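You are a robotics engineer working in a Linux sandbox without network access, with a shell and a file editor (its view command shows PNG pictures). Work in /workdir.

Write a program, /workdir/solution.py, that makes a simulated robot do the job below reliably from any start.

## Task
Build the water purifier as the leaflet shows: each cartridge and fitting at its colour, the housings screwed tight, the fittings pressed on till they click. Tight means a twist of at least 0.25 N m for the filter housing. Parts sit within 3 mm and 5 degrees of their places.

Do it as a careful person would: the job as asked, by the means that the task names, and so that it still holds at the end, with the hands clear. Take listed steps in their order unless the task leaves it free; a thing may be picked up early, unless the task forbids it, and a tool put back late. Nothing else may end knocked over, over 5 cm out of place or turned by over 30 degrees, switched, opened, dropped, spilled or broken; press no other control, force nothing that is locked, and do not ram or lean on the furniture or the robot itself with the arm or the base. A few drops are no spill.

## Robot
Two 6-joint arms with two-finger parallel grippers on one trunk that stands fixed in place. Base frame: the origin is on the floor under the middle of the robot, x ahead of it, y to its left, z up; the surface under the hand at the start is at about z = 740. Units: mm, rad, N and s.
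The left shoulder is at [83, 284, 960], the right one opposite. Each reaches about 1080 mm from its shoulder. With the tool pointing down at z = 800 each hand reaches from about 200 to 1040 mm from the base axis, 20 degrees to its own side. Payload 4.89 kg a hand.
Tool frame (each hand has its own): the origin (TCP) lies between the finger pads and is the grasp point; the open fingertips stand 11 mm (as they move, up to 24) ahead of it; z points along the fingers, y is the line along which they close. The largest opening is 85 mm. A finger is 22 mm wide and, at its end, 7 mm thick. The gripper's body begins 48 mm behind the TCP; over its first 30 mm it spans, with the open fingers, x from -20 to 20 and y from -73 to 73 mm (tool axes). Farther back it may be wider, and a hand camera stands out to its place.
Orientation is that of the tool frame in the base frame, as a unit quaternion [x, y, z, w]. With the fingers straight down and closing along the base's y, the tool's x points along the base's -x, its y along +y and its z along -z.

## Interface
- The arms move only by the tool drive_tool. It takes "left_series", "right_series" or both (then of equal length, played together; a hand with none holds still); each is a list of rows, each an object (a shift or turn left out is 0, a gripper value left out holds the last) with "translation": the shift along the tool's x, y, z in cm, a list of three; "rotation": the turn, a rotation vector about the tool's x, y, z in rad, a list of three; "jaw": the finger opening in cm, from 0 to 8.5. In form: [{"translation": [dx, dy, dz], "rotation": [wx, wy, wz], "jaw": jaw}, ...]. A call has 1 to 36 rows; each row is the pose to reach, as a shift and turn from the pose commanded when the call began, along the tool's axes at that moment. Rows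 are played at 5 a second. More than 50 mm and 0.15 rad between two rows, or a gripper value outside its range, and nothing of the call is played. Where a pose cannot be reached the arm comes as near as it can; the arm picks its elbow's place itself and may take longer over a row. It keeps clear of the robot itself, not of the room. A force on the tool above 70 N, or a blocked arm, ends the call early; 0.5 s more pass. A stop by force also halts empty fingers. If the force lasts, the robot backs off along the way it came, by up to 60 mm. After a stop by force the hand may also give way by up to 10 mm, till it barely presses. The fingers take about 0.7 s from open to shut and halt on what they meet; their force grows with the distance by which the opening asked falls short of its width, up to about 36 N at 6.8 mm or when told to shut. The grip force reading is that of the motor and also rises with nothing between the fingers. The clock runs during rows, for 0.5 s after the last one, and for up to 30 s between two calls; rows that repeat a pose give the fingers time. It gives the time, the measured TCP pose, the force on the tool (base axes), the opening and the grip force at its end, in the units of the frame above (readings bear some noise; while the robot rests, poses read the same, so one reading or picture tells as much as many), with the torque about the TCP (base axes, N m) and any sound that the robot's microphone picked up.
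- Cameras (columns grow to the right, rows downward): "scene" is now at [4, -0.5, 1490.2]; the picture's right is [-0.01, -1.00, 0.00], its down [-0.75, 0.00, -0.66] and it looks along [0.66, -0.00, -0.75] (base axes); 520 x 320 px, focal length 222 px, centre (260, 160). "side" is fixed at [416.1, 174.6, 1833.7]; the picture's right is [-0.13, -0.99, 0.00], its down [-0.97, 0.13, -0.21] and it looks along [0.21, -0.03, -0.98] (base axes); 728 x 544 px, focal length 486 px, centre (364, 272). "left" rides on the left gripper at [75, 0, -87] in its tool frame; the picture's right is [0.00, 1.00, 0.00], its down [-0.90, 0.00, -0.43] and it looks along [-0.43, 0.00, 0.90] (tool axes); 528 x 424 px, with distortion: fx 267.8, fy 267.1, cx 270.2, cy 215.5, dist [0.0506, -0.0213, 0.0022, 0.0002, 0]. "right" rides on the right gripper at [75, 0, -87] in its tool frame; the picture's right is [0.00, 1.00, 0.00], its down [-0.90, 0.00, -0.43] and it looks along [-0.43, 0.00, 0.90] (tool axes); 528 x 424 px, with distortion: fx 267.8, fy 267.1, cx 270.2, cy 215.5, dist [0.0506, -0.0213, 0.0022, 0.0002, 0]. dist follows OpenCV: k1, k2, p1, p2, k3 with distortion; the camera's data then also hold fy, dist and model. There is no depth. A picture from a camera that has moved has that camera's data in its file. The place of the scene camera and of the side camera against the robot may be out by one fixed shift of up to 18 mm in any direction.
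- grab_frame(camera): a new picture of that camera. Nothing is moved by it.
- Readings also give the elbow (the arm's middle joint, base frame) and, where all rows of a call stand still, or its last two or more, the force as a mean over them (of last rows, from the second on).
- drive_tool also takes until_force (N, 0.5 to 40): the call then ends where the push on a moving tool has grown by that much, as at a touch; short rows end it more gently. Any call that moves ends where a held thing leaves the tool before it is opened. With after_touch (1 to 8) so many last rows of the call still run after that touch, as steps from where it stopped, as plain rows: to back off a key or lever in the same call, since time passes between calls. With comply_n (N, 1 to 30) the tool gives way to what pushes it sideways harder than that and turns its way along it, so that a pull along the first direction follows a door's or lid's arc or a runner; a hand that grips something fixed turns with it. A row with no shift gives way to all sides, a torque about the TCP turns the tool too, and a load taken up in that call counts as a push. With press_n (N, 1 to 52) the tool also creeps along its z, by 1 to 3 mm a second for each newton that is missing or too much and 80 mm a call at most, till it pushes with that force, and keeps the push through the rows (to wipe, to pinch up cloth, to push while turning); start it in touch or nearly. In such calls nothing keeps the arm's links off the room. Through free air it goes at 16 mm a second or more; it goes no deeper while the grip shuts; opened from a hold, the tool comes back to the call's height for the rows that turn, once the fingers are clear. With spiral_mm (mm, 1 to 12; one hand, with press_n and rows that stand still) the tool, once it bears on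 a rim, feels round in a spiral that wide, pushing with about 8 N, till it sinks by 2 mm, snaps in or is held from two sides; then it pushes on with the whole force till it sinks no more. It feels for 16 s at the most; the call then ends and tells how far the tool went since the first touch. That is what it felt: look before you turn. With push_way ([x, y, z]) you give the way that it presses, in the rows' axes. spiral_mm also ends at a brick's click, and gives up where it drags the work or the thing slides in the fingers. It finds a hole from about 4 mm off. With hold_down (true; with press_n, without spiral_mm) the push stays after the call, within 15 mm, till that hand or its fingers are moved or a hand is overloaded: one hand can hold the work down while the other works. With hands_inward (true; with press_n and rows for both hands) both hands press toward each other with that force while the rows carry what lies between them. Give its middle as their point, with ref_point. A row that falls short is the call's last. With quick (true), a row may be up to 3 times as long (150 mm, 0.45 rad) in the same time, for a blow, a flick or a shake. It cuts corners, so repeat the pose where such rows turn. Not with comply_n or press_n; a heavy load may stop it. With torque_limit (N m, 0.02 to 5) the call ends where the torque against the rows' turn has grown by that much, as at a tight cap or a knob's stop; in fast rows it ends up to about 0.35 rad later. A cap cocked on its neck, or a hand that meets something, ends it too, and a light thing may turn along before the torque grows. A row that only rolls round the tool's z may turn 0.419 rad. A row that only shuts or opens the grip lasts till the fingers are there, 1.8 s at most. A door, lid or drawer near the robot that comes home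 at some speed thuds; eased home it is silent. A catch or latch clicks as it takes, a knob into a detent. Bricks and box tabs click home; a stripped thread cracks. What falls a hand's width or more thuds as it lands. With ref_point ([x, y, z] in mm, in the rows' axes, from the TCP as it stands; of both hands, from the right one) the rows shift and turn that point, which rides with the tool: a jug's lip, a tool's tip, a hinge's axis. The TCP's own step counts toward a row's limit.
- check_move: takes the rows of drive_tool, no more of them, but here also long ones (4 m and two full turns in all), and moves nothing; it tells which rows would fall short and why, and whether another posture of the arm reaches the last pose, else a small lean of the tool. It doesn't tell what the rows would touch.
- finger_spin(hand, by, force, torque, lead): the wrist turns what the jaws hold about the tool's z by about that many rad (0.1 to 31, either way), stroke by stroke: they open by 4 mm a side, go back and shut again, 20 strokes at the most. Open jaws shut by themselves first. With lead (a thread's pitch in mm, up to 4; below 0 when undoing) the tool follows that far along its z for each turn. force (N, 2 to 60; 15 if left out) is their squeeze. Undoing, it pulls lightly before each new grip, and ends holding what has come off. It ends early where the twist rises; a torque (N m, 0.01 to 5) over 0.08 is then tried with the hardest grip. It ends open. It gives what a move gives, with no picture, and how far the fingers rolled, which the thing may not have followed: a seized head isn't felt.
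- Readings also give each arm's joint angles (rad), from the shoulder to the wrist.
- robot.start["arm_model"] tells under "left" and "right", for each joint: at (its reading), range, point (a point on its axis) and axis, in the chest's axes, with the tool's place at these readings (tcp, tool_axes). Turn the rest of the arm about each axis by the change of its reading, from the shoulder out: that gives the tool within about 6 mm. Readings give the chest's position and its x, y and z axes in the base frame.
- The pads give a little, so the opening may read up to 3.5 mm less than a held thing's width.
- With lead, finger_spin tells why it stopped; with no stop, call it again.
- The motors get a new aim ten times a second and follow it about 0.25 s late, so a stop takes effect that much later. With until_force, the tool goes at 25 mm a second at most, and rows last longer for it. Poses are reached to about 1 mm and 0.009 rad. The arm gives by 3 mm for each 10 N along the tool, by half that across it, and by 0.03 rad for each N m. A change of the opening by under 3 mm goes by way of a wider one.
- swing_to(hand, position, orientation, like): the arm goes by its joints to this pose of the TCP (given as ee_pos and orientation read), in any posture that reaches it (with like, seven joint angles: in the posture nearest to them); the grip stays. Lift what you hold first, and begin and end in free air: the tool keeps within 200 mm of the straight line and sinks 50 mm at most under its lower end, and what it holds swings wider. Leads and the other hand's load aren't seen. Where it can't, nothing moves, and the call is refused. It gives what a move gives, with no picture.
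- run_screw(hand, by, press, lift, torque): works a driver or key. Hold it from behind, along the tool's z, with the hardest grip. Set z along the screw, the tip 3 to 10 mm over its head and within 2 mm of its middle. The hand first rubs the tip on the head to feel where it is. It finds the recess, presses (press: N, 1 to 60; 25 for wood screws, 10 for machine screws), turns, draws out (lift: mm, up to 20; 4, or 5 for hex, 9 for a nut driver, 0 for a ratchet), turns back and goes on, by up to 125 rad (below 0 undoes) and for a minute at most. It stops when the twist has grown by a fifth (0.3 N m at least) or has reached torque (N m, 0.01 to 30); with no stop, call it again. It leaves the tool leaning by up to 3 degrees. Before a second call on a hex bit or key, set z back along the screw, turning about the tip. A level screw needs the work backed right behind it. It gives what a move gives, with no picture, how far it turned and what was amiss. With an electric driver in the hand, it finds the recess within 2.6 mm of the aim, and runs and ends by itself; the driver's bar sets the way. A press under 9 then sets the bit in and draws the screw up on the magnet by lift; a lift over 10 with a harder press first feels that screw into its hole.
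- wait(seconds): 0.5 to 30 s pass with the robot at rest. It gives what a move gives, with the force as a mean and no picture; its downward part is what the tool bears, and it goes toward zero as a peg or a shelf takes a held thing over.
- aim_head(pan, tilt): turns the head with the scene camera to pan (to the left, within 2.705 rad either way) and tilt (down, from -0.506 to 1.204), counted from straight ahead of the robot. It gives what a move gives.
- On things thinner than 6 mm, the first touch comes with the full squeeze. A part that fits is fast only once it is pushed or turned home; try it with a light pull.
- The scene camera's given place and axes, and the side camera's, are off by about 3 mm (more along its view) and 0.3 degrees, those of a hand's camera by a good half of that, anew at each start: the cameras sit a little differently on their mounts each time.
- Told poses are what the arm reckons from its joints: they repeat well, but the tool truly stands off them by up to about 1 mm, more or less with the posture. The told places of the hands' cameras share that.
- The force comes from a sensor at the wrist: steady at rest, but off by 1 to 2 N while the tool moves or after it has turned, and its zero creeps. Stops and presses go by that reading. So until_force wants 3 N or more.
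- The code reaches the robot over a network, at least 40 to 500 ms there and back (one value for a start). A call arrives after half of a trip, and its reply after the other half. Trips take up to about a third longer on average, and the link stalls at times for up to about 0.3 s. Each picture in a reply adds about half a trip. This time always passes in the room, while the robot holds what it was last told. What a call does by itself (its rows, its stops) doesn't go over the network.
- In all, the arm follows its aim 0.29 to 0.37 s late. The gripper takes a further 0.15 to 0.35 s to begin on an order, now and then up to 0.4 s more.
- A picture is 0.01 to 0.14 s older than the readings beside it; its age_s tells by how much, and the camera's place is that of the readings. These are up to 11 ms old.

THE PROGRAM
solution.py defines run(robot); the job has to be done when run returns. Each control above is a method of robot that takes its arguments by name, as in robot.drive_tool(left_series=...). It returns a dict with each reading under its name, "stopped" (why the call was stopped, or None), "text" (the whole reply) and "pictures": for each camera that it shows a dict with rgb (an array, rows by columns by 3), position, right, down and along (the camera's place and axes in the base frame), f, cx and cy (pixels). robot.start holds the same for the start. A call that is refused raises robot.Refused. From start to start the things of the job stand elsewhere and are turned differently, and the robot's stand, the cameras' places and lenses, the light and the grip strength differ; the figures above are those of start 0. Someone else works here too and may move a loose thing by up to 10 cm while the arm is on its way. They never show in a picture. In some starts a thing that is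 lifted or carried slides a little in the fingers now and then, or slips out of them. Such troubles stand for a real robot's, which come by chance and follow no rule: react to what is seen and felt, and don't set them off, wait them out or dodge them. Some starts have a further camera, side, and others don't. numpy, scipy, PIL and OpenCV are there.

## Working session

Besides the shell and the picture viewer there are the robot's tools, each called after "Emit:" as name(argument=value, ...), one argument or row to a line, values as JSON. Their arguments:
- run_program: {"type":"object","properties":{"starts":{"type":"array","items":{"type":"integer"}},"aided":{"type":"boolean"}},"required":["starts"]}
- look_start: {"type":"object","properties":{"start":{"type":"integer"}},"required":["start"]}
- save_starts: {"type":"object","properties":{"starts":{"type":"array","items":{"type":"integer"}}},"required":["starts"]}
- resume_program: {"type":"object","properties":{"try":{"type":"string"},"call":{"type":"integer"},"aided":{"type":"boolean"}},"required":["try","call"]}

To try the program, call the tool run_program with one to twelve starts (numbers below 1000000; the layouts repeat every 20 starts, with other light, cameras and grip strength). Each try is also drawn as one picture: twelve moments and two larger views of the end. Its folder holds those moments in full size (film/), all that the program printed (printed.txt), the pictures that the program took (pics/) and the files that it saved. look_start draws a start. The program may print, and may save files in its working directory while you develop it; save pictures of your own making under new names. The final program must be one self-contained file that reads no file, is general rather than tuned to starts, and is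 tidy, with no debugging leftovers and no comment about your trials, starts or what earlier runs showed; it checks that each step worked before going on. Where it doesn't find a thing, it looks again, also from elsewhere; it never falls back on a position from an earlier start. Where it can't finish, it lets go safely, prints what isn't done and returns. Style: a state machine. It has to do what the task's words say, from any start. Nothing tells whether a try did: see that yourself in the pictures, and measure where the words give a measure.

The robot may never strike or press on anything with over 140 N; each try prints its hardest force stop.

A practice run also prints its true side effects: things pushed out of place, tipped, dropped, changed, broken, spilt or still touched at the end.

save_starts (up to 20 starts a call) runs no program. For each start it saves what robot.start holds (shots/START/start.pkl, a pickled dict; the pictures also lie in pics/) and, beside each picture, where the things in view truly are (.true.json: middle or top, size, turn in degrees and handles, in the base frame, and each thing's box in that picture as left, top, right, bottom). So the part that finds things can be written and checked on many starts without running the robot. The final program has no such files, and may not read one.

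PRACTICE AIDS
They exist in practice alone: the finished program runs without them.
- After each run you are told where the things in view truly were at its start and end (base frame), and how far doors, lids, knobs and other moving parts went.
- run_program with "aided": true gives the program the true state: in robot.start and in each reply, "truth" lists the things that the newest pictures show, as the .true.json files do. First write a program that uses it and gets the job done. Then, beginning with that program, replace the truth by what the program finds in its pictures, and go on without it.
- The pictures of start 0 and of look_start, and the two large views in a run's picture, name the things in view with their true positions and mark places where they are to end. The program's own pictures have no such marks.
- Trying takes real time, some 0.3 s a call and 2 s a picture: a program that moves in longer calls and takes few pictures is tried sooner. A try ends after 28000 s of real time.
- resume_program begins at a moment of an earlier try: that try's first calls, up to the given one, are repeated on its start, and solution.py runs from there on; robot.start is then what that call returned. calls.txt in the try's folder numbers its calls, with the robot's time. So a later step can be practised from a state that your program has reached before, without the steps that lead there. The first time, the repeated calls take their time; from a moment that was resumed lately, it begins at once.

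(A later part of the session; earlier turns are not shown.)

View /workdir/pics/a.png

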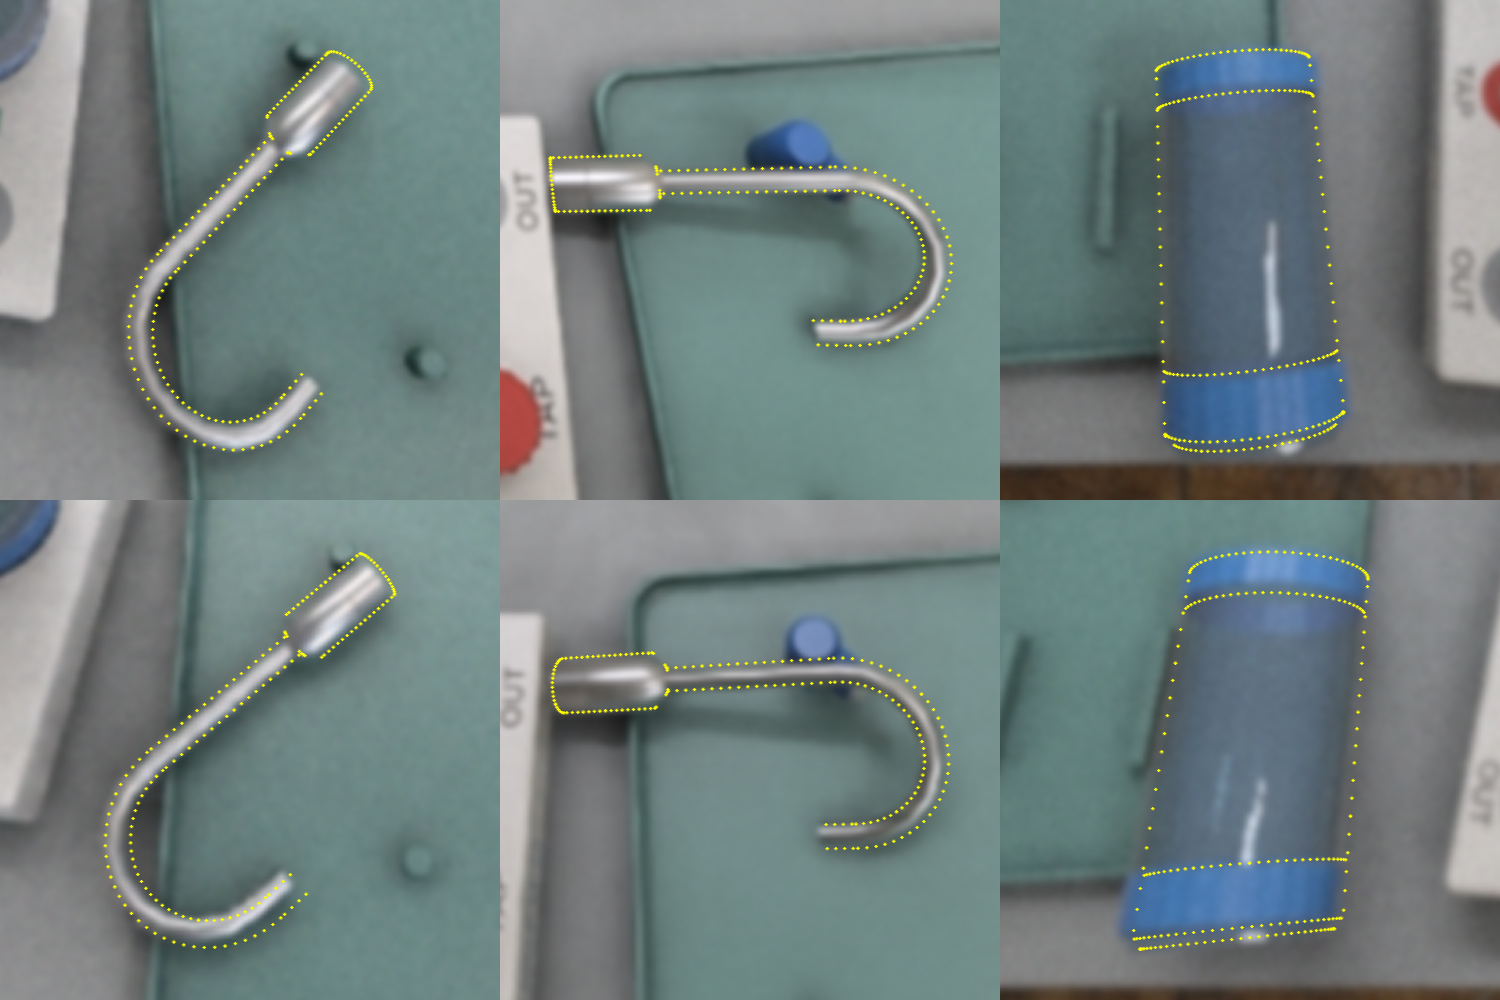

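```bash
cd /workdir; ls; wc -l src/*.py; cat mk.sh; cat src/00_head.py src/10_shapes.py src/12_colours.py
```

```text
dev
mk.sh
pics
runs
shots
solution.py
src
start0
   81 src/00_head.py
  167 src/10_shapes.py
   51 src/12_colours.py
  240 src/15_parts.py
   42 src/20_grip.py
   85 src/22_arm.py
  201 src/30_view.py
  364 src/35_find.py
  124 src/40_hand.py
  273 src/50_plan.py
  457 src/70_job.py
 2085 total
#!/bin/bash
# mk.sh [final] | mk.sh dev RESUME ONLY
cd /workdir
cat src/[0-9]*.py > solution.py
if [ "$1" != final ]; then echo -e "\nRESUME = ${2:-None}\nONLY = ${3:-None}" >> solution.py; cat dev/harness.py >> solution.py; [ -n "$4" ] && cat $4 >> solution.py; fi
python -m pyflakes solution.py 2>/dev/null | head; wc -l solution.py
"""Builds the water purifier: rings, cartridges, bungs, housings, then the four fittings.

Every part is found in the hand cameras by its colour and measured by fitting its outline.
Grasps are chosen against a model of the arm and of all that stands on the table.  A state
machine (class Job) takes one part after another through find, grasp, carry, mount and verify.
Units are mm, rad, N and s; a pose is a 4 x 4 matrix in the base frame.
"""
import copy
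import enum
import functools
import itertools
from dataclasses import dataclass, replace

import cv2
import numpy as np
from scipy.spatial.transform import Rotation

# ------------------------------------------------------------------ geometry

X, Y, Z = np.eye(3)
deg, inverse = np.radians, np.linalg.inv


def unit(v):
    v = np.asarray(v, float)
    return v / np.maximum(np.linalg.norm(v, axis=-1, keepdims=True), 1e-9)


def shift(*v):
    pose = np.eye(4)
    pose[:3, 3] = np.hstack(v)
    return pose


def turn(rotvec):
    pose = np.eye(4)
    pose[:3, :3] = cv2.Rodrigues(np.asarray(rotvec, float))[0]
    return pose


def apply(pose, points):
    return np.asarray(points, float) @ pose[:3, :3].T + pose[:3, 3]


def placed(pose, position):
    out = pose.copy()
    out[:3, 3] = position
    return out


def apart(a, b):
    return np.linalg.norm(a[:3, 3] - b[:3, 3])


def rotvec_of(pose):
    return Rotation.from_matrix(pose[:3, :3]).as_rotvec()


def turned_apart(a, b):
    return np.linalg.norm(rotvec_of(inverse(a) @ b))


def heading(v):
    return np.arctan2(v[1], v[0])


def angle_between(a, b):
    return np.arccos(np.clip(unit(a) @ unit(b), -1, 1))


def circle(count):
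    a = np.arange(count) * 2 * np.pi / count
    return np.stack([np.cos(a), np.sin(a), 0 * a], 1)


def spaced(a, b, step):
    """Evenly spread points between a and b, the ends left out."""
    a, b = np.asarray(a, float), np.asarray(b, float)
    count = max(1, int(np.linalg.norm(b - a) / step))
    return a + np.multiply.outer((np.arange(count) + 0.5) / count, b - a)


# ------------------------------------------------------------------ shapes
# A shape gives its distance from points, some points of its core, the convex pieces that it covers in a
# picture, and the edges that an eye sees.  An edge row holds a point, its tangent, the way out of the shape
# and a tint: the mix of red, green and blue that is larger inside than outside (all zero: any change).

ANY = (0, 0, 0)
LIGHT = (0.33, 0.34, 0.33)
DARK = (-0.2, -0.6, -0.2)
ORANGE = (1, 0, -1)
RED = (1, -1, 0)
GREEN = (-0.4, 1.6, -1.2)
BLUE = (-0.3, -1.2, 1.5)
YELLOW = (0.9, 0.5, -1.4)
CREAM = (1.6, 0.2, -1.8)
TEAL = (-1.6, 1, 0.4)


def edge_rows(points, tangents, outward, tint):
    return np.hstack(np.broadcast_arrays(points, tangents, outward, np.asarray(tint, float)))


def outside_distance(excess):
    return np.linalg.norm(np.maximum(excess, 0), axis=-1) + np.minimum(excess.max(-1), 0)


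class Turned:
    """A solid of revolution; its profile of (radius, height) runs up the outside."""

    def __init__(self, profile, tint, frame=np.eye(4), hollow=False):
        self.profile, self.tint, self.frame = np.array(profile, float), tint, frame
        self.radius = self.profile[:, 0].max()
        self.bore = self.profile[:, 0].min() if hollow else -self.radius
        self.low, self.high = self.profile[:, 1].min(), self.profile[:, 1].max()
        first, last = (profile[-1], profile[0]) if hollow else ((0, self.low), (0, self.high))
        runs = unit(np.diff([first, *profile, last], axis=0))
        self.normals = np.stack([runs[:, 1], -runs[:, 0]], 1)
        heights = spaced(self.low * Z, self.high * Z, 18)
        self.core = apply(frame, np.vstack([heights + (self.radius + self.bore) / 2 * out for out in circle(1 + 7 * hollow)]))
        self.pieces = [apply(frame, np.vstack([r * circle(20) + z * Z for r, z in profile]))]

    def distance(self, points):
        p = apply(inverse(self.frame), points)
        across = abs(np.hypot(p[..., 0], p[..., 1]) - (self.radius + self.bore) / 2)
        along = abs(p[..., 2] - (self.low + self.high) / 2)
        return outside_distance(np.stack([across - (self.radius - self.bore) / 2,
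                                          along - (self.high - self.low) / 2], -1))

    def edges(self, eye):
        eye = apply(inverse(self.frame), eye)
        rows = []
        for i, (r, z) in enumerate(self.profile):
            out = circle(int(np.clip(4 * r, 24, 72)))
            points = r * out + z * Z
            below, above = (n[0] * out + n[1] * Z for n in self.normals[i:i + 2])
            rim = (below * (eye - points)).sum(1) * (above * (eye - points)).sum(1) < 0
            rows.append(edge_rows(points, np.cross(Z, out), below + above, self.tint)[rim])
        for (r, z0), (r1, z1) in zip(self.profile, self.profile[1:]):
            if r == r1 and z1 - z0 > 4 and np.hypot(*eye[:2]) > r:
                for side in (-1, 1):
                    a = heading(eye) + side * np.arccos(r / np.hypot(*eye[:2]))
                    out = np.array([np.cos(a), np.sin(a), 0])
                    line = spaced(r * out + z0 * Z, r * out + z1 * Z, max(2, (z1 - z0) / 20))
                    rows.append(edge_rows(line, Z, out, self.tint))
        return moved_edges(self.frame, np.vstack(rows))


class Tube:
    """A bent pipe along a line of closely spaced points."""

    def __init__(self, line, radius, tint):
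        self.line, self.radius, self.tint, self.core = line, radius, tint, line[3::6]
        self.tangents = unit(np.gradient(line, axis=0))
        ball = radius * unit([p for p in itertools.product((-1, 0, 1), repeat=3) if any(p)])
        self.pieces = [np.vstack([a + ball, b + ball]) for a, b in zip(line[::3], line[3::3])]

    def distance(self, points):
        squares = (points ** 2).sum(-1)[..., None] - 2 * points @ self.line.T + (self.line ** 2).sum(1)
        return np.sqrt(np.maximum(squares.min(-1), 0)) - self.radius

    def edges(self, eye):
        out = unit(np.cross(self.tangents, eye - self.line))
        return np.vstack([edge_rows(self.line + s * self.radius * out, self.tangents, s * out, self.tint)
                          for s in (-1, 1)])


class Block:
    tint = None

    def __init__(self, low, high, frame=np.eye(4)):
        self.frame = frame @ shift(np.add(low, high) / 2)
        self.half = np.subtract(high, low) / 2
        self.pieces = [apply(frame, list(itertools.product(*zip(low, high))))]

    def distance(self, points):
        return outside_distance(abs(apply(inverse(self.frame), points)) - self.half)


class Mark:
    """Edges that are drawn on a surface, seen from the side that the surface faces."""

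    def __init__(self, rows, facing):
        self.rows, self.facing = rows, facing

    def edges(self, eye):
        return self.rows[(unit(eye - self.rows[:, :3]) * self.facing).sum(1) > 0.1]


class Brink(Mark):
    """The edges of a top, where the wall below them is out of sight and cannot be taken for them."""

    def edges(self, eye):
        return self.rows[(unit(eye - self.rows[:, :3]) * self.rows[:, 6:9]).sum(1) < 0.02]


def disc_mark(centre, radius, tint, facing=Z):
    out = circle(int(np.clip(4 * radius, 24, 60)))
    return Mark(edge_rows(centre + radius * out, np.cross(Z, out), out, tint), facing)


def band_mark(radius, height, outward, tint):
    out = circle(72)
    return Mark(edge_rows(radius * out + height * Z, np.cross(Z, out), outward, tint), out)


def oblong_mark(frame, half_x, half_y, tint, step):
    rows = []
    for out, along, reach, length in ((X, Y, half_x, half_y), (Y, X, half_y, half_x)):
        for s in (-1, 1):
            end = (length - step / 2) * along
            rows.append(edge_rows(s * reach * out + spaced(-end, end, step), along, s * out, tint))
    return Mark(moved_edges(frame, np.vstack(rows)), frame[:3, 2])


def moved_edges(pose, rows):
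    rot = pose[:3, :3].T
    return np.hstack([apply(pose, rows[:, :3]), rows[:, 3:6] @ rot, rows[:, 6:9] @ rot, rows[:, 9:]])


class Body:
    """A rigid thing made of solids and marks; its origin is in the middle of its foot."""

    def __init__(self, solids, marks=()):
        self.solids, self.marks = list(solids), list(marks)
        self.tinted = [solid for solid in solids if solid.tint is not None]
        self.pieces = [piece for solid in solids for piece in solid.pieces]
        self.points = np.vstack(self.pieces)
        self.middle = (self.points.min(0) + self.points.max(0)) / 2
        self.half = self.points.max(0) - self.middle
        self.extent = np.linalg.norm(self.points - self.middle, axis=1).max()
        self.height = self.points[:, 2].max()

    def distance(self, points):
        return np.min([solid.distance(points) for solid in self.solids], axis=0)

    def edges(self, eye):
        """The edges that the body itself neither hides nor backs with the same colour."""
        groups = [shape.edges(eye) for shape in self.tinted + self.marks]
        rows = np.vstack(groups)
        outline = np.arange(len(rows)) < sum(map(len, groups[:len(self.tinted)]))
        steps = np.geomspace(1.5, 1.5 * self.extent, 14)[:, None, None] * unit(eye - rows[:, :3])
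        seen = self.distance(rows[:, :3] + steps).min(0) > -1.1
        for solid in self.tinted:
            backed = solid.distance(rows[:, :3] - steps).min(0) < -1.6
            seen &= ~(outline & backed & (rows[:, 9:] == solid.tint).all(1))
        return rows[seen]



# ------------------------------------------------------------------ colours
# A colour tells for each pixel of a view, from 0 to 1, how much the pixel looks like it.

def ramp(value, zero, one):
    return np.clip((value - zero) / (one - zero), 0, 1)


def hue_colour(hue, spread, pale, full):
    """Hue and spread are in degrees; pale and full are the saturations that give 0 and 1."""
    def colour(view):
        off = abs((view.hue - hue + 180) % 360 - 180)
        return ramp(off, spread + 8, spread) * ramp(view.saturation, pale, full)
    return colour


def black(view):
    return ramp(view.light, 0.7, 0.45) * ramp(view.saturation, 0.24, 0.12)


def relief(view):
    """By what share each pixel's red, green and blue exceed those of its surroundings."""
    around = cv2.medianBlur(np.clip(view.rgb * 128, 0, 255).astype(np.uint8), 45) / np.float32(128)
    return (view.rgb - around) / around.mean(-1, keepdims=True).clip(0.3)


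def bright(view):
    return ramp(relief(view).min(-1), 0.1, 0.3)


def chrome(view):
    """Thin mirroring metal has no colour of its own, but differs from what lies around it."""
    return ramp(contrast(relief(view), np.zeros(3, np.float32)), 0.06, 0.2)


def glint(view):
    """Mirroring metal that lies level shows a narrow streak of the light from above."""
    streaks = cv2.morphologyEx(view.rgb.min(-1), cv2.MORPH_TOPHAT, np.ones((9, 9), np.uint8))
    return cv2.blur(cv2.dilate(ramp(streaks, 0.08, 0.25), np.ones((5, 5), np.uint8)), (5, 5))


orange = hue_colour(-50, 12, 0.15, 0.4)
red = hue_colour(-6, 14, 0.12, 0.3)
gold = hue_colour(-85, 18, 0.08, 0.25)
cream = hue_colour(-78, 16, 0.05, 0.1)
green = hue_colour(-148, 10, 0.12, 0.3)
teal = hue_colour(-173, 12, 0.06, 0.12)
blue = hue_colour(132, 20, 0.15, 0.35)
pale_blue = hue_colour(138, 24, 0.05, 0.11)
brown = hue_colour(-52, 20, 0.1, 0.18)
```

```bash
cd /workdir; cat src/15_parts.py src/20_grip.py src/22_arm.py
```

```text
# ------------------------------------------------------------------ the kit

DECK = 32.0
BOSS_TOP = DECK + 12
BOSS_X = (-84.5, 0.0, 84.5)
BOSS_Y = 30.2
PEG_X = (-98.7, -34.25, 34.25, 98.7)
PEG_Y = -40.2
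TABLE_HALF_WIDTH = 700.0
TRAY_HALF = np.array([158.0, 142.0])
TRAY_FLOOR = 4.0
TRAY_RIM = 14.0
RAIL_TOP = 12.7
CARD = turn(deg(30) * Y)
PRESENT = 0.35


@dataclass(frozen=True)
class Grip:
    """Where the fingers may take a part: round a point, with their tips `beyond` mm past it.
    The less sure a grip is, the higher is its cost."""
    point: tuple
    width: float
    beyond: float
    headings: tuple = tuple(range(0, 360, 15))
    cost: float = 0.0


@dataclass(eq=False)
class Kind:
    """A sort of thing.  Its spots (colour, points, weight) are what a search looks for.  Each of its
    rests, standing first, tells which way of it then points up (tilt from z and heading, in degrees).
    A true fit of it is better than `least`.  A round thing's outline shows no heading;
    a keyed part is mounted at the base's heading; `sweep` bounds the headings that are searched.
    A thing that looks quite different once it has fallen over has a second kind for that look."""
    name: str
    body: Body
    spots: list
    rests: tuple = ((0, 0),)
    grips: tuple = ()
    least: float = PRESENT
    round: bool = True
    keyed: bool = False
    sweep: float = 180
    lying: "Kind" = None

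    def seen_at(self, pose):
        return self.lying if self.lying and pose[2, 2] < 0.7 else self

    def resting(self):
        for tilt, way in self.rests:
            pose = turn(-deg(tilt) * Y) @ turn(-deg(way) * Z)
            middle = apply(pose, self.body.middle) * (tilt > 20)
            yield shift(-middle[:2], -apply(pose, self.body.points)[:, 2].min()) @ pose

    @property
    def small(self):
        return bool(self.body.extent < 30)


def tilted(*tilts):
    return tuple((tilt, 0) for tilt in tilts)


def hoops(radius, *heights, count=6):
    return np.vstack([radius * circle(count) + height * Z for height in heights])


def table_kind():
    """The origin is in the middle of the top's front edge; the floor shows before it and on its right."""
    def border(out):
        corner = np.array([-out, -TABLE_HALF_WIDTH - out, 0])
        return np.vstack([spaced(corner, corner + 1100 * Y, 70), spaced(corner, corner + 400 * X, 40)])

    outline = oblong_mark(shift(1000, 0, 0), 1000, TABLE_HALF_WIDTH, (-1, 0, 1.3), 15)
    near = (outline.rows[:, 0] < 400) & (outline.rows[:, 1] < 400)
    top = Block((0, -TABLE_HALF_WIDTH, -30), (900, TABLE_HALF_WIDTH, 0))
    spots = [(brown, border(8), 1), (brown, border(-8), -1)]
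    return Kind("table", Body([top], [Mark(outline.rows[near], Z)]), spots, round=False, sweep=15)


def base_kind():
    on_white = (-0.7, 0, -0.3)
    solids = [Block((-127, -67, 0), (127, 67, DECK - 1))]
    for x, tint in zip(BOSS_X, ((0, 0.3, -1), DARK, on_white)):
        at = shift(x, BOSS_Y, 0)
        solids.append(Turned([(23, DECK), (23, BOSS_TOP)], None, at))
        solids.append(Turned([(5.7, BOSS_TOP), (5.7, DECK + 26), (4.7, DECK + 27)], tint, at))
    solids += [Turned([(5, DECK), (5, DECK + 14)], None, shift(x, PEG_Y, 0)) for x in PEG_X]
    tints = ((-0.8, -0.3, 0.3), (0, -0.2, -0.8), (0, -0.5, -0.5), DARK)
    marks = [disc_mark(np.array([x, PEG_Y, DECK]), 13, tint) for x, tint in zip(PEG_X, tints)]
    marks += [oblong_mark(shift(x, -9, DECK), 18, 4.3, tint, 2) for x, tint in zip(BOSS_X[1:], (DARK, on_white))]
    marks.append(Brink(oblong_mark(shift(0, 0, DECK - 1.1), 127.7, 67.7, LIGHT, 5).rows, Z))
    spots = [(colour, hoops(9, DECK, count=4) + (x, PEG_Y, 0), 0.25) for x, colour in zip(PEG_X, (blue, gold, red))]
    spots.append((green, spaced((70, -9, DECK), (100, -9, DECK), 10), 0.25))
    return Kind("base", Body(solids, marks), spots, round=False)


def leaflet_kind():
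    solids = [Block((-2, -212, 0), (8, 212, 306), CARD), Block((0, -212, 0), (190, 212, 8))]
    outline = oblong_mark(CARD @ shift(0, 0, 155.5) @ turn(-np.pi / 2 * Y), 148.5, 210, ANY, 8)
    icons = ((orange, [(77, 180)]), (red, [(-166, 180), (-148, 44), (-147, 138)]), (blue, [(76, 95), (-93, 44)]),
             (pale_blue, [(-100, 72), (-134, 72), (-168, 72)]))
    spots = [(colour, apply(CARD, [(0, *place) for place in places]), 0.25) for colour, places in icons]
    return Kind("leaflet", Body(solids, [outline]), spots, round=False, sweep=45)


def tray_kind():
    (a, b), solids = TRAY_HALF, []
    for side in (np.eye(4), turn(np.pi * Z)):
        solids += [Block((a - 5, -b, 0), (a, b, TRAY_RIM), side), Block((-a, b - 5, 0), (a, b, TRAY_RIM), side)]
    inner, outer = (oblong_mark(shift(0, 0, TRAY_RIM), a + d, b + d, ANY, 55).rows[:, :3] for d in (-8, 10))
    outline = oblong_mark(shift(0, 0, TRAY_RIM - 1), a, b, TEAL, 8)
    return Kind("tray", Body(solids, [outline]), [(teal, inner, 1), (teal, outer, -1)], round=False, sweep=90)


def rack_kinds():
    """What stands up from the trays' floors: pegs on the right one, rails and cups on the left one."""
    def stub(radius, x, y):
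        return Turned([(radius, 0), (radius, RAIL_TOP)], None, shift(x, y, 0))

    pegs = [stub(3, *place) for place in ((5, 84), (20, -30), (-98, 59), (-98, -82))]
    cups = [stub(9.5, -3, y) for y in (-89, 1, 91)]
    rails = [Block((-121, y + side - 2.5, 0), (-77, y + side + 2.5, RAIL_TOP - 1))
             for y in (-89, 1, 91) for side in (-16.5, 16.5)]
    return Kind("pegs", Body(pegs), []), Kind("rails and cups", Body(rails + cups), [])


def ring_kind():
    body = Body([Turned([(24.7, 0), (28.7, 0), (29.75, 1.8), (28.7, 3.6), (24.7, 3.6), (23.7, 1.8)], DARK, hollow=True)])
    spots = [(black, hoops(26.7, 2, count=16), 1.3), (black, hoops(13, 2), -0.7), (black, hoops(38, 2), -0.6)]
    return Kind("sealing ring", body, spots, grips=(Grip((0, 0, 1.8), 59, 3.3),), least=0.5)


def cartridge_kind(name, tint, colour):
    body = Body([Turned([(19.65, 0), (19.65, 90.6)], tint)], [disc_mark(90.6 * Z, 6.5, DARK)])
    spots = [(colour, hoops(16, 6, 32, 58, 86), 1), (colour, hoops(32, 102), -0.5)]
    return Kind(f"{name} cartridge", body, spots, tilted(0, 90), (Grip((0, 0, 74), 39, 13),), least=0.55)


def bung_kind():
    body = Body([Turned([(4.5, 0), (5.4, 1), (5.4, 10.3)], ORANGE),
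                 Turned([(11.75, 10.3), (11.75, 19.9), (11.3, 20.4)], ORANGE)])
    spots = [(orange, np.vstack([hoops(9, 12, 19), hoops(3, 2, count=3)]), 1), (orange, hoops(22, 18), -0.8)]
    grips = tuple(Grip((0, 0, z), 23.5, 3.5, cost=cost) for z, cost in ((15.5, 0), (17.7, 1.2), (10.8, 1.2)))
    return Kind("top bung", body, spots, tilted(0, 56, 90, 180), grips, least=0.55)


def housing_kind():
    bands = [band_mark(28.9, 14, Z, BLUE), band_mark(28.9, 95.5, -Z, BLUE), band_mark(28.9, 112.4, Z, BLUE)]
    body = Body([Turned([(28.9, 0), (28.9, 112.9), (26.6, 115.2)], BLUE)], bands)
    spots = [(pale_blue, hoops(25, 5, 40, 75, 110), 1), (pale_blue, hoops(42, 128), -0.5)]
    return Kind("filter housing", body, spots, tilted(0, 90), (Grip((0, 0, 101), 58, 14),))


def knob_kind():
    body = Body([Turned([(9, 0), (9, 13.5)], RED), Turned([(13.6, 13.5), (13.6, 25.5), (11.5, 27.6)], RED)],
                [disc_mark(0 * Z, 5.5, DARK, -Z)])
    spots = [(red, np.vstack([hoops(11, 15, 26), hoops(6, 2, count=4)]), 1)]
    return Kind("tap knob", body, spots, tilted(0, 71, 90, 180), (Grip((0, 0, 17), 27.5, 4),), least=0.48)


def gauge_kind():
    body = Body([Turned([(8.7, 0), (8.7, 16.8)], YELLOW), Turned([(17.15, 16.8), (17.15, 29.7)], YELLOW)],
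                [disc_mark(29.7 * Z, 15.05, (-0.3, 0, 1)), disc_mark(0 * Z, 5.5, DARK, -Z)])
    spots = [(gold, np.vstack([hoops(15.5, 18, 27, count=8), hoops(6, 2, count=4)]), 1),
             (bright, hoops(9, 30), 0.4), (gold, hoops(30, 27), -0.6), (bright, hoops(26, 30), -0.4)]
    grips = (Grip((0, 0, 19.5), 34, 4),)
    return Kind("pressure gauge", body, spots, tilted(0, 64, 90, 180), grips, least=0.45, keyed=True)


def elbow_kind():
    nozzle = shift(0, 0, 23.9) @ turn(-np.pi / 2 * Y)
    body = Body([Turned([(9.25, 0), (9.25, 30.3), (6.75, 32.8)], BLUE),
                 Turned([(6.83, 0), (6.83, 20.1)], BLUE, nozzle), Turned([(5.5, 20.1), (5.5, 23.2)], None, nozzle)])
    spots = [(blue, np.vstack([hoops(6, 3, 28, count=4), apply(nozzle, hoops(3, 17, count=4))]), 1)]
    grips = (Grip((-7, 0, 19), 32.4, 4, (90, 270)), Grip((0, 0, 19), 18.5, 4, (0, 180)))
    rests = (*tilted(0, 50, 180), (90, 81), (90, -81))
    return Kind("inlet elbow", body, spots, rests, grips, least=0.48, round=False, keyed=True)


def spout_kind():
    """The spout stands only on its peg in a tray, and leans there; by one grip its bend hides its foot."""
    a = np.linspace(0, np.pi, 34)
    arc = np.stack([0 * a, 30 * np.cos(a) - 30, 97.2 + 30 * np.sin(a)], 1)
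    line = np.vstack([spaced(37.4 * Z, arc[0], 3), arc, spaced(arc[-1], arc[-1] - 12 * Z, 3)])
    body = Body([Turned([(9.5, 0), (9.5, 33.4), (5.5, 37.4)], ANY), Tube(line, 3.9, ANY)])
    beside = np.vstack([line[19::8] + side * X for side in (-14, 14)])
    along = np.vstack([line[::3], 10 * Z, 25 * Z])
    spots = [(chrome, along, 1), (chrome, beside, -0.8)]
    grips = (Grip((0, -7, 104), 7.9, 18, (270,)), Grip((0, -7, 104), 7.9, 18, (90,), cost=2),
             Grip((0, 0, 25), 19, 3, (0, 90, 180, 270)))
    rests = ((4, 90), (90, 5), (90, 175))
    streak = Kind("glint", Body([Tube(line, 2.2, LIGHT), Tube(spaced(0 * Z, 33 * Z, 3), 4.5, LIGHT)]), [(glint, along, 1)])
    return Kind("spout", body, spots, rests, grips, least=0.4, round=False, keyed=True, lying=streak)


TABLE, BASE, LEAFLET, TRAY, RACKS = table_kind(), base_kind(), leaflet_kind(), tray_kind(), rack_kinds()
RING, BUNG, HOUSING = ring_kind(), bung_kind(), housing_kind()
CARTRIDGES = (cartridge_kind("sediment", CREAM, cream), cartridge_kind("carbon", DARK, black),
              cartridge_kind("membrane", GREEN, green))
ELBOW, GAUGE, KNOB, SPOUT = FITTINGS = elbow_kind(), gauge_kind(), knob_kind(), spout_kind()
KIT = {HOUSING: 3, **dict.fromkeys(CARTRIDGES, 1), KNOB: 1, BUNG: 3, GAUGE: 1, ELBOW: 1, RING: 3, SPOUT: 1}


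@dataclass(eq=False)
class Thing:
    kind: Kind
    pose: np.ndarray
    mounted: bool = False

    @property
    def middle(self):
        return apply(self.pose, self.kind.body.middle)

    @property
    def top(self):
        return (self.kind.body.points @ self.pose[2, :3]).max() + self.pose[2, 3]

    @property
    def bottom(self):
        return (self.kind.body.points @ self.pose[2, :3]).min() + self.pose[2, 3]

    @property
    def upright(self):
        return self.pose[2, 2] > 0.95

    def pieces(self):
        return [apply(self.pose, piece) for piece in self.kind.body.pieces]

    def distance(self, points, limit):
        """The distance of points from the thing, as far as it is under the limit."""
        body, local = self.kind.body, apply(inverse(self.pose), points)
        near = (abs(local - body.middle) < body.half + np.expand_dims(limit, -1)).all(-1)
        distances = np.zeros(near.shape) + limit
        if near.any():
            distances[near] = np.minimum(distances[near], body.distance(local[near]))
        return distances

# ------------------------------------------------------------------ the gripper and the arm

CAMERA_MOUNT = np.array([[0, -0.9026, -0.4304, 75], [1, 0, 0, 0], [0, -0.4304, 0.9026, -87.3], [0, 0, 0, 1]])
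FINGERS_DOWN = turn(np.pi * Y)
WIDEST = 85.0


def tip_ahead(opening):
    """How far the fingertips stand ahead of the TCP; they move on an arc."""
    return np.sqrt(57.5 ** 2 - (opening / 2 - 5.7) ** 2) - 33


def finger_pieces(opening):
    """The fingers, their links and the palm as convex pieces in the tool frame."""
    gap, tip = opening / 2, tip_ahead(opening)
    knee = (62 + 0.11 * opening, -57 - 0.26 * opening)
    outlines = [
        (11, [(gap, tip), (gap + 7, tip), (gap + 13, tip - 12), (gap + 14, tip - 40), (gap, tip - 40)]),
        (14, [(gap + 1, tip - 38), (gap + 15, tip - 38), (gap + 30, tip - 47), (knee[0] + 3, knee[1]),
              (knee[0] - 10, knee[1] - 6), (gap + 1, tip - 48)]),
        (20, [(gap + 2, tip - 41), (gap + 13, tip - 41), (gap + 14, tip - 48), (22, -92), (7, -88)]),
        (14, [(0, -50), (16, -50), (28, -60), (0, -60)]),
        (30, [(0, -67), (30, -67), (38, -95), (0, -95)])]
    return [np.array([(x, side * y, z) for x in (-half, half) for y, z in outline], float)
            for half, outline in outlines for side in (-1, 1)]


def pads_body():
    """The outlines of the wide open fingertips as the hand's own camera sees them."""
    gap, tip = 42.6, tip_ahead(85.2)
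    lines = (((11, gap + 1.5, tip - 3.7), (11, gap + 6, tip - 3.7), Z),
             ((-6, gap, tip - 0.5), (8, gap, tip - 0.5), -Y),
             ((-10.7, gap, tip - 7), (-10.7, gap, tip - 33), -Y),
             ((11, gap + 6.6, tip - 1.5), (11, gap + 6.6, tip - 7), Y))
    rows = [edge_rows(spaced(a, b, 0.7) * side, unit(np.subtract(b, a)) * side, out * side, DARK)
            for a, b, out in lines for side in ((1, -1, 1), (1, 1, 1))]
    return Body([Block((-1, -1, -1), (1, 1, 1))], [Mark(np.vstack(rows), unit(X - Z))])


PADS = pads_body()



def hand_balls(opening):
    """Balls (x, y, z, radius) in the tool frame that together hold the gripper and its camera."""
    gap, tip = opening / 2, tip_ahead(opening)
    knuckle, knee = (0, gap + 17, tip - 53, 14), (0, 51 + 0.11 * opening, -60 - 0.26 * opening, 14)
    finger = np.array([
        *[(x, gap + 3.5, tip - 3.5, 3.5) for x in (-7.5, 0, 7.5)],
        *[(x, gap + r, tip - z, r) for x in (-4.5, 4.5) for z, r in ((12, 6.5), (22, 7), (33, 7))],
        *[(x, gap + 8, tip - 49, 9) for x in (-11, 11)],
        *np.linspace(knuckle, knee, 3), (0, 14, -68, 19), (0, 40, -90, 22), (-40, 8, -105, 20)])
    body = [(0, 0, z, 44) for z in (-105, -140, -175, -210)] + [(80, 0, -104, 30), (52, 0, -125, 20)]
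    return np.vstack([finger, finger * (1, -1, 1, 1), body])


def carried(poses, balls):
    """The balls as they stand at each of the poses."""
    points = balls[:, :3] @ poses[..., :3, :3].swapaxes(-1, -2) + poses[..., None, :3, 3]
    return np.concatenate([points, np.broadcast_to(balls[:, 3:], points[..., :1].shape)], -1)


class Arm:
    """The geometry of one arm with its elbow up.  Its methods take arrays of tool poses."""
    TOOL, LINK, OFFSET = 242.0, 100.0, 134.0
    FOLDED, STRETCHED = 153.0, 812.0
    ROLL = 2.95

    def __init__(self, root):
        self.root, self.side = root, np.sign(root[1])

    def wrist(self, positions, axes):
        """The wrist's last pivot, the way of the link before it, and the normal of the arm's plane."""
        pivot = positions - self.TOOL * axes
        x, y = np.moveaxis(pivot - self.root, -1, 0)[:2]
        pan = np.arctan2(y, x) + self.side * np.arcsin(self.OFFSET / np.hypot(x, y).clip(self.OFFSET))
        normal = np.stack([-np.sin(pan), np.cos(pan), 0 * pan], -1)
        return pivot, unit(np.cross(axes, normal)), normal

    def roll(self, tools):
        """The angle of the last joint; it falls as the tool turns about its z."""
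        link = self.wrist(tools[..., :3, 3], tools[..., :3, 2])[1]
        return np.arctan2(-(link * tools[..., :3, 1]).sum(-1), -(link * tools[..., :3, 0]).sum(-1))

    def rolled(self, positions, axes, rolls):
        """The tool poses with these positions, z axes and angles of the last joint."""
        link = self.wrist(positions, axes)[1]
        x = np.sin(rolls)[..., None] * np.cross(axes, link) - np.cos(rolls)[..., None] * link
        tools = np.zeros(x.shape[:-1] + (4, 4))
        tools[..., :3, :] = np.stack(np.broadcast_arrays(x, np.cross(axes, x), axes, positions), -1)
        tools[..., 3, 3] = 1
        return tools

    def strain(self, tools):
        """A cost that grows near the arm's limits and is endless beyond them."""
        pivot, link, normal = self.wrist(tools[..., :3, 3], tools[..., :3, 2])
        span = np.linalg.norm(np.cross(pivot - self.LINK * link - self.root, normal), axis=-1)
        roll, sideways = abs(self.roll(tools)), abs((tools[..., :3, 2] * normal).sum(-1))
        shares = np.array([ramp(span, 740, self.STRETCHED), ramp(span, 300, self.FOLDED),
                           ramp(roll, 2.6, self.ROLL), ramp(sideways, 0.6, 0.88)])
        return np.where(shares.max(0) < 1, (shares ** 2).sum(0), np.inf)

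    def wrist_balls(self, tools):
        pivot, link, normal = self.wrist(tools[..., :3, 3], tools[..., :3, 2])
        points = np.stack([pivot] + [pivot - self.LINK * link + self.side * d * normal for d in (0, 70, 140)], -2)
        return np.concatenate([points, np.full(points[..., :1].shape, 58)], -1)

    def balls(self, tools, of_hand):
        return np.concatenate([carried(tools, of_hand), self.wrist_balls(tools)], -2)

    def within_reach(self, tool):
        """The nearest pose that the arm reaches on the level line from its root."""
        way = unit((tool[:3, 3] - self.root) * (1, 1, 0))
        tools = np.array([shift(d * way) @ tool for d in sorted(range(-250, 120, 5), key=abs)])
        return tools[np.isfinite(self.strain(tools)).argmax()]

    def line(self, start, end, step, twist):
        """Poses on the straight way to the end, at most a step and a twist apart, with an even roll."""
        def spread(count):
            return self.rolled(np.linspace(start[:3, 3], end[:3, 3], count + 1),
                               unit(np.linspace(start[:3, 2], end[:3, 2], count + 1)),
                               np.linspace(self.roll(start), self.roll(end), count + 1))

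        trial = Rotation.from_matrix(spread(16)[:, :3, :3])
        turning = 16 * (trial[1:] * trial[:-1].inv()).magnitude().max()
        return list(spread(int(max(apart(start, end) / step, turning / twist)) + 1)[1:])
```

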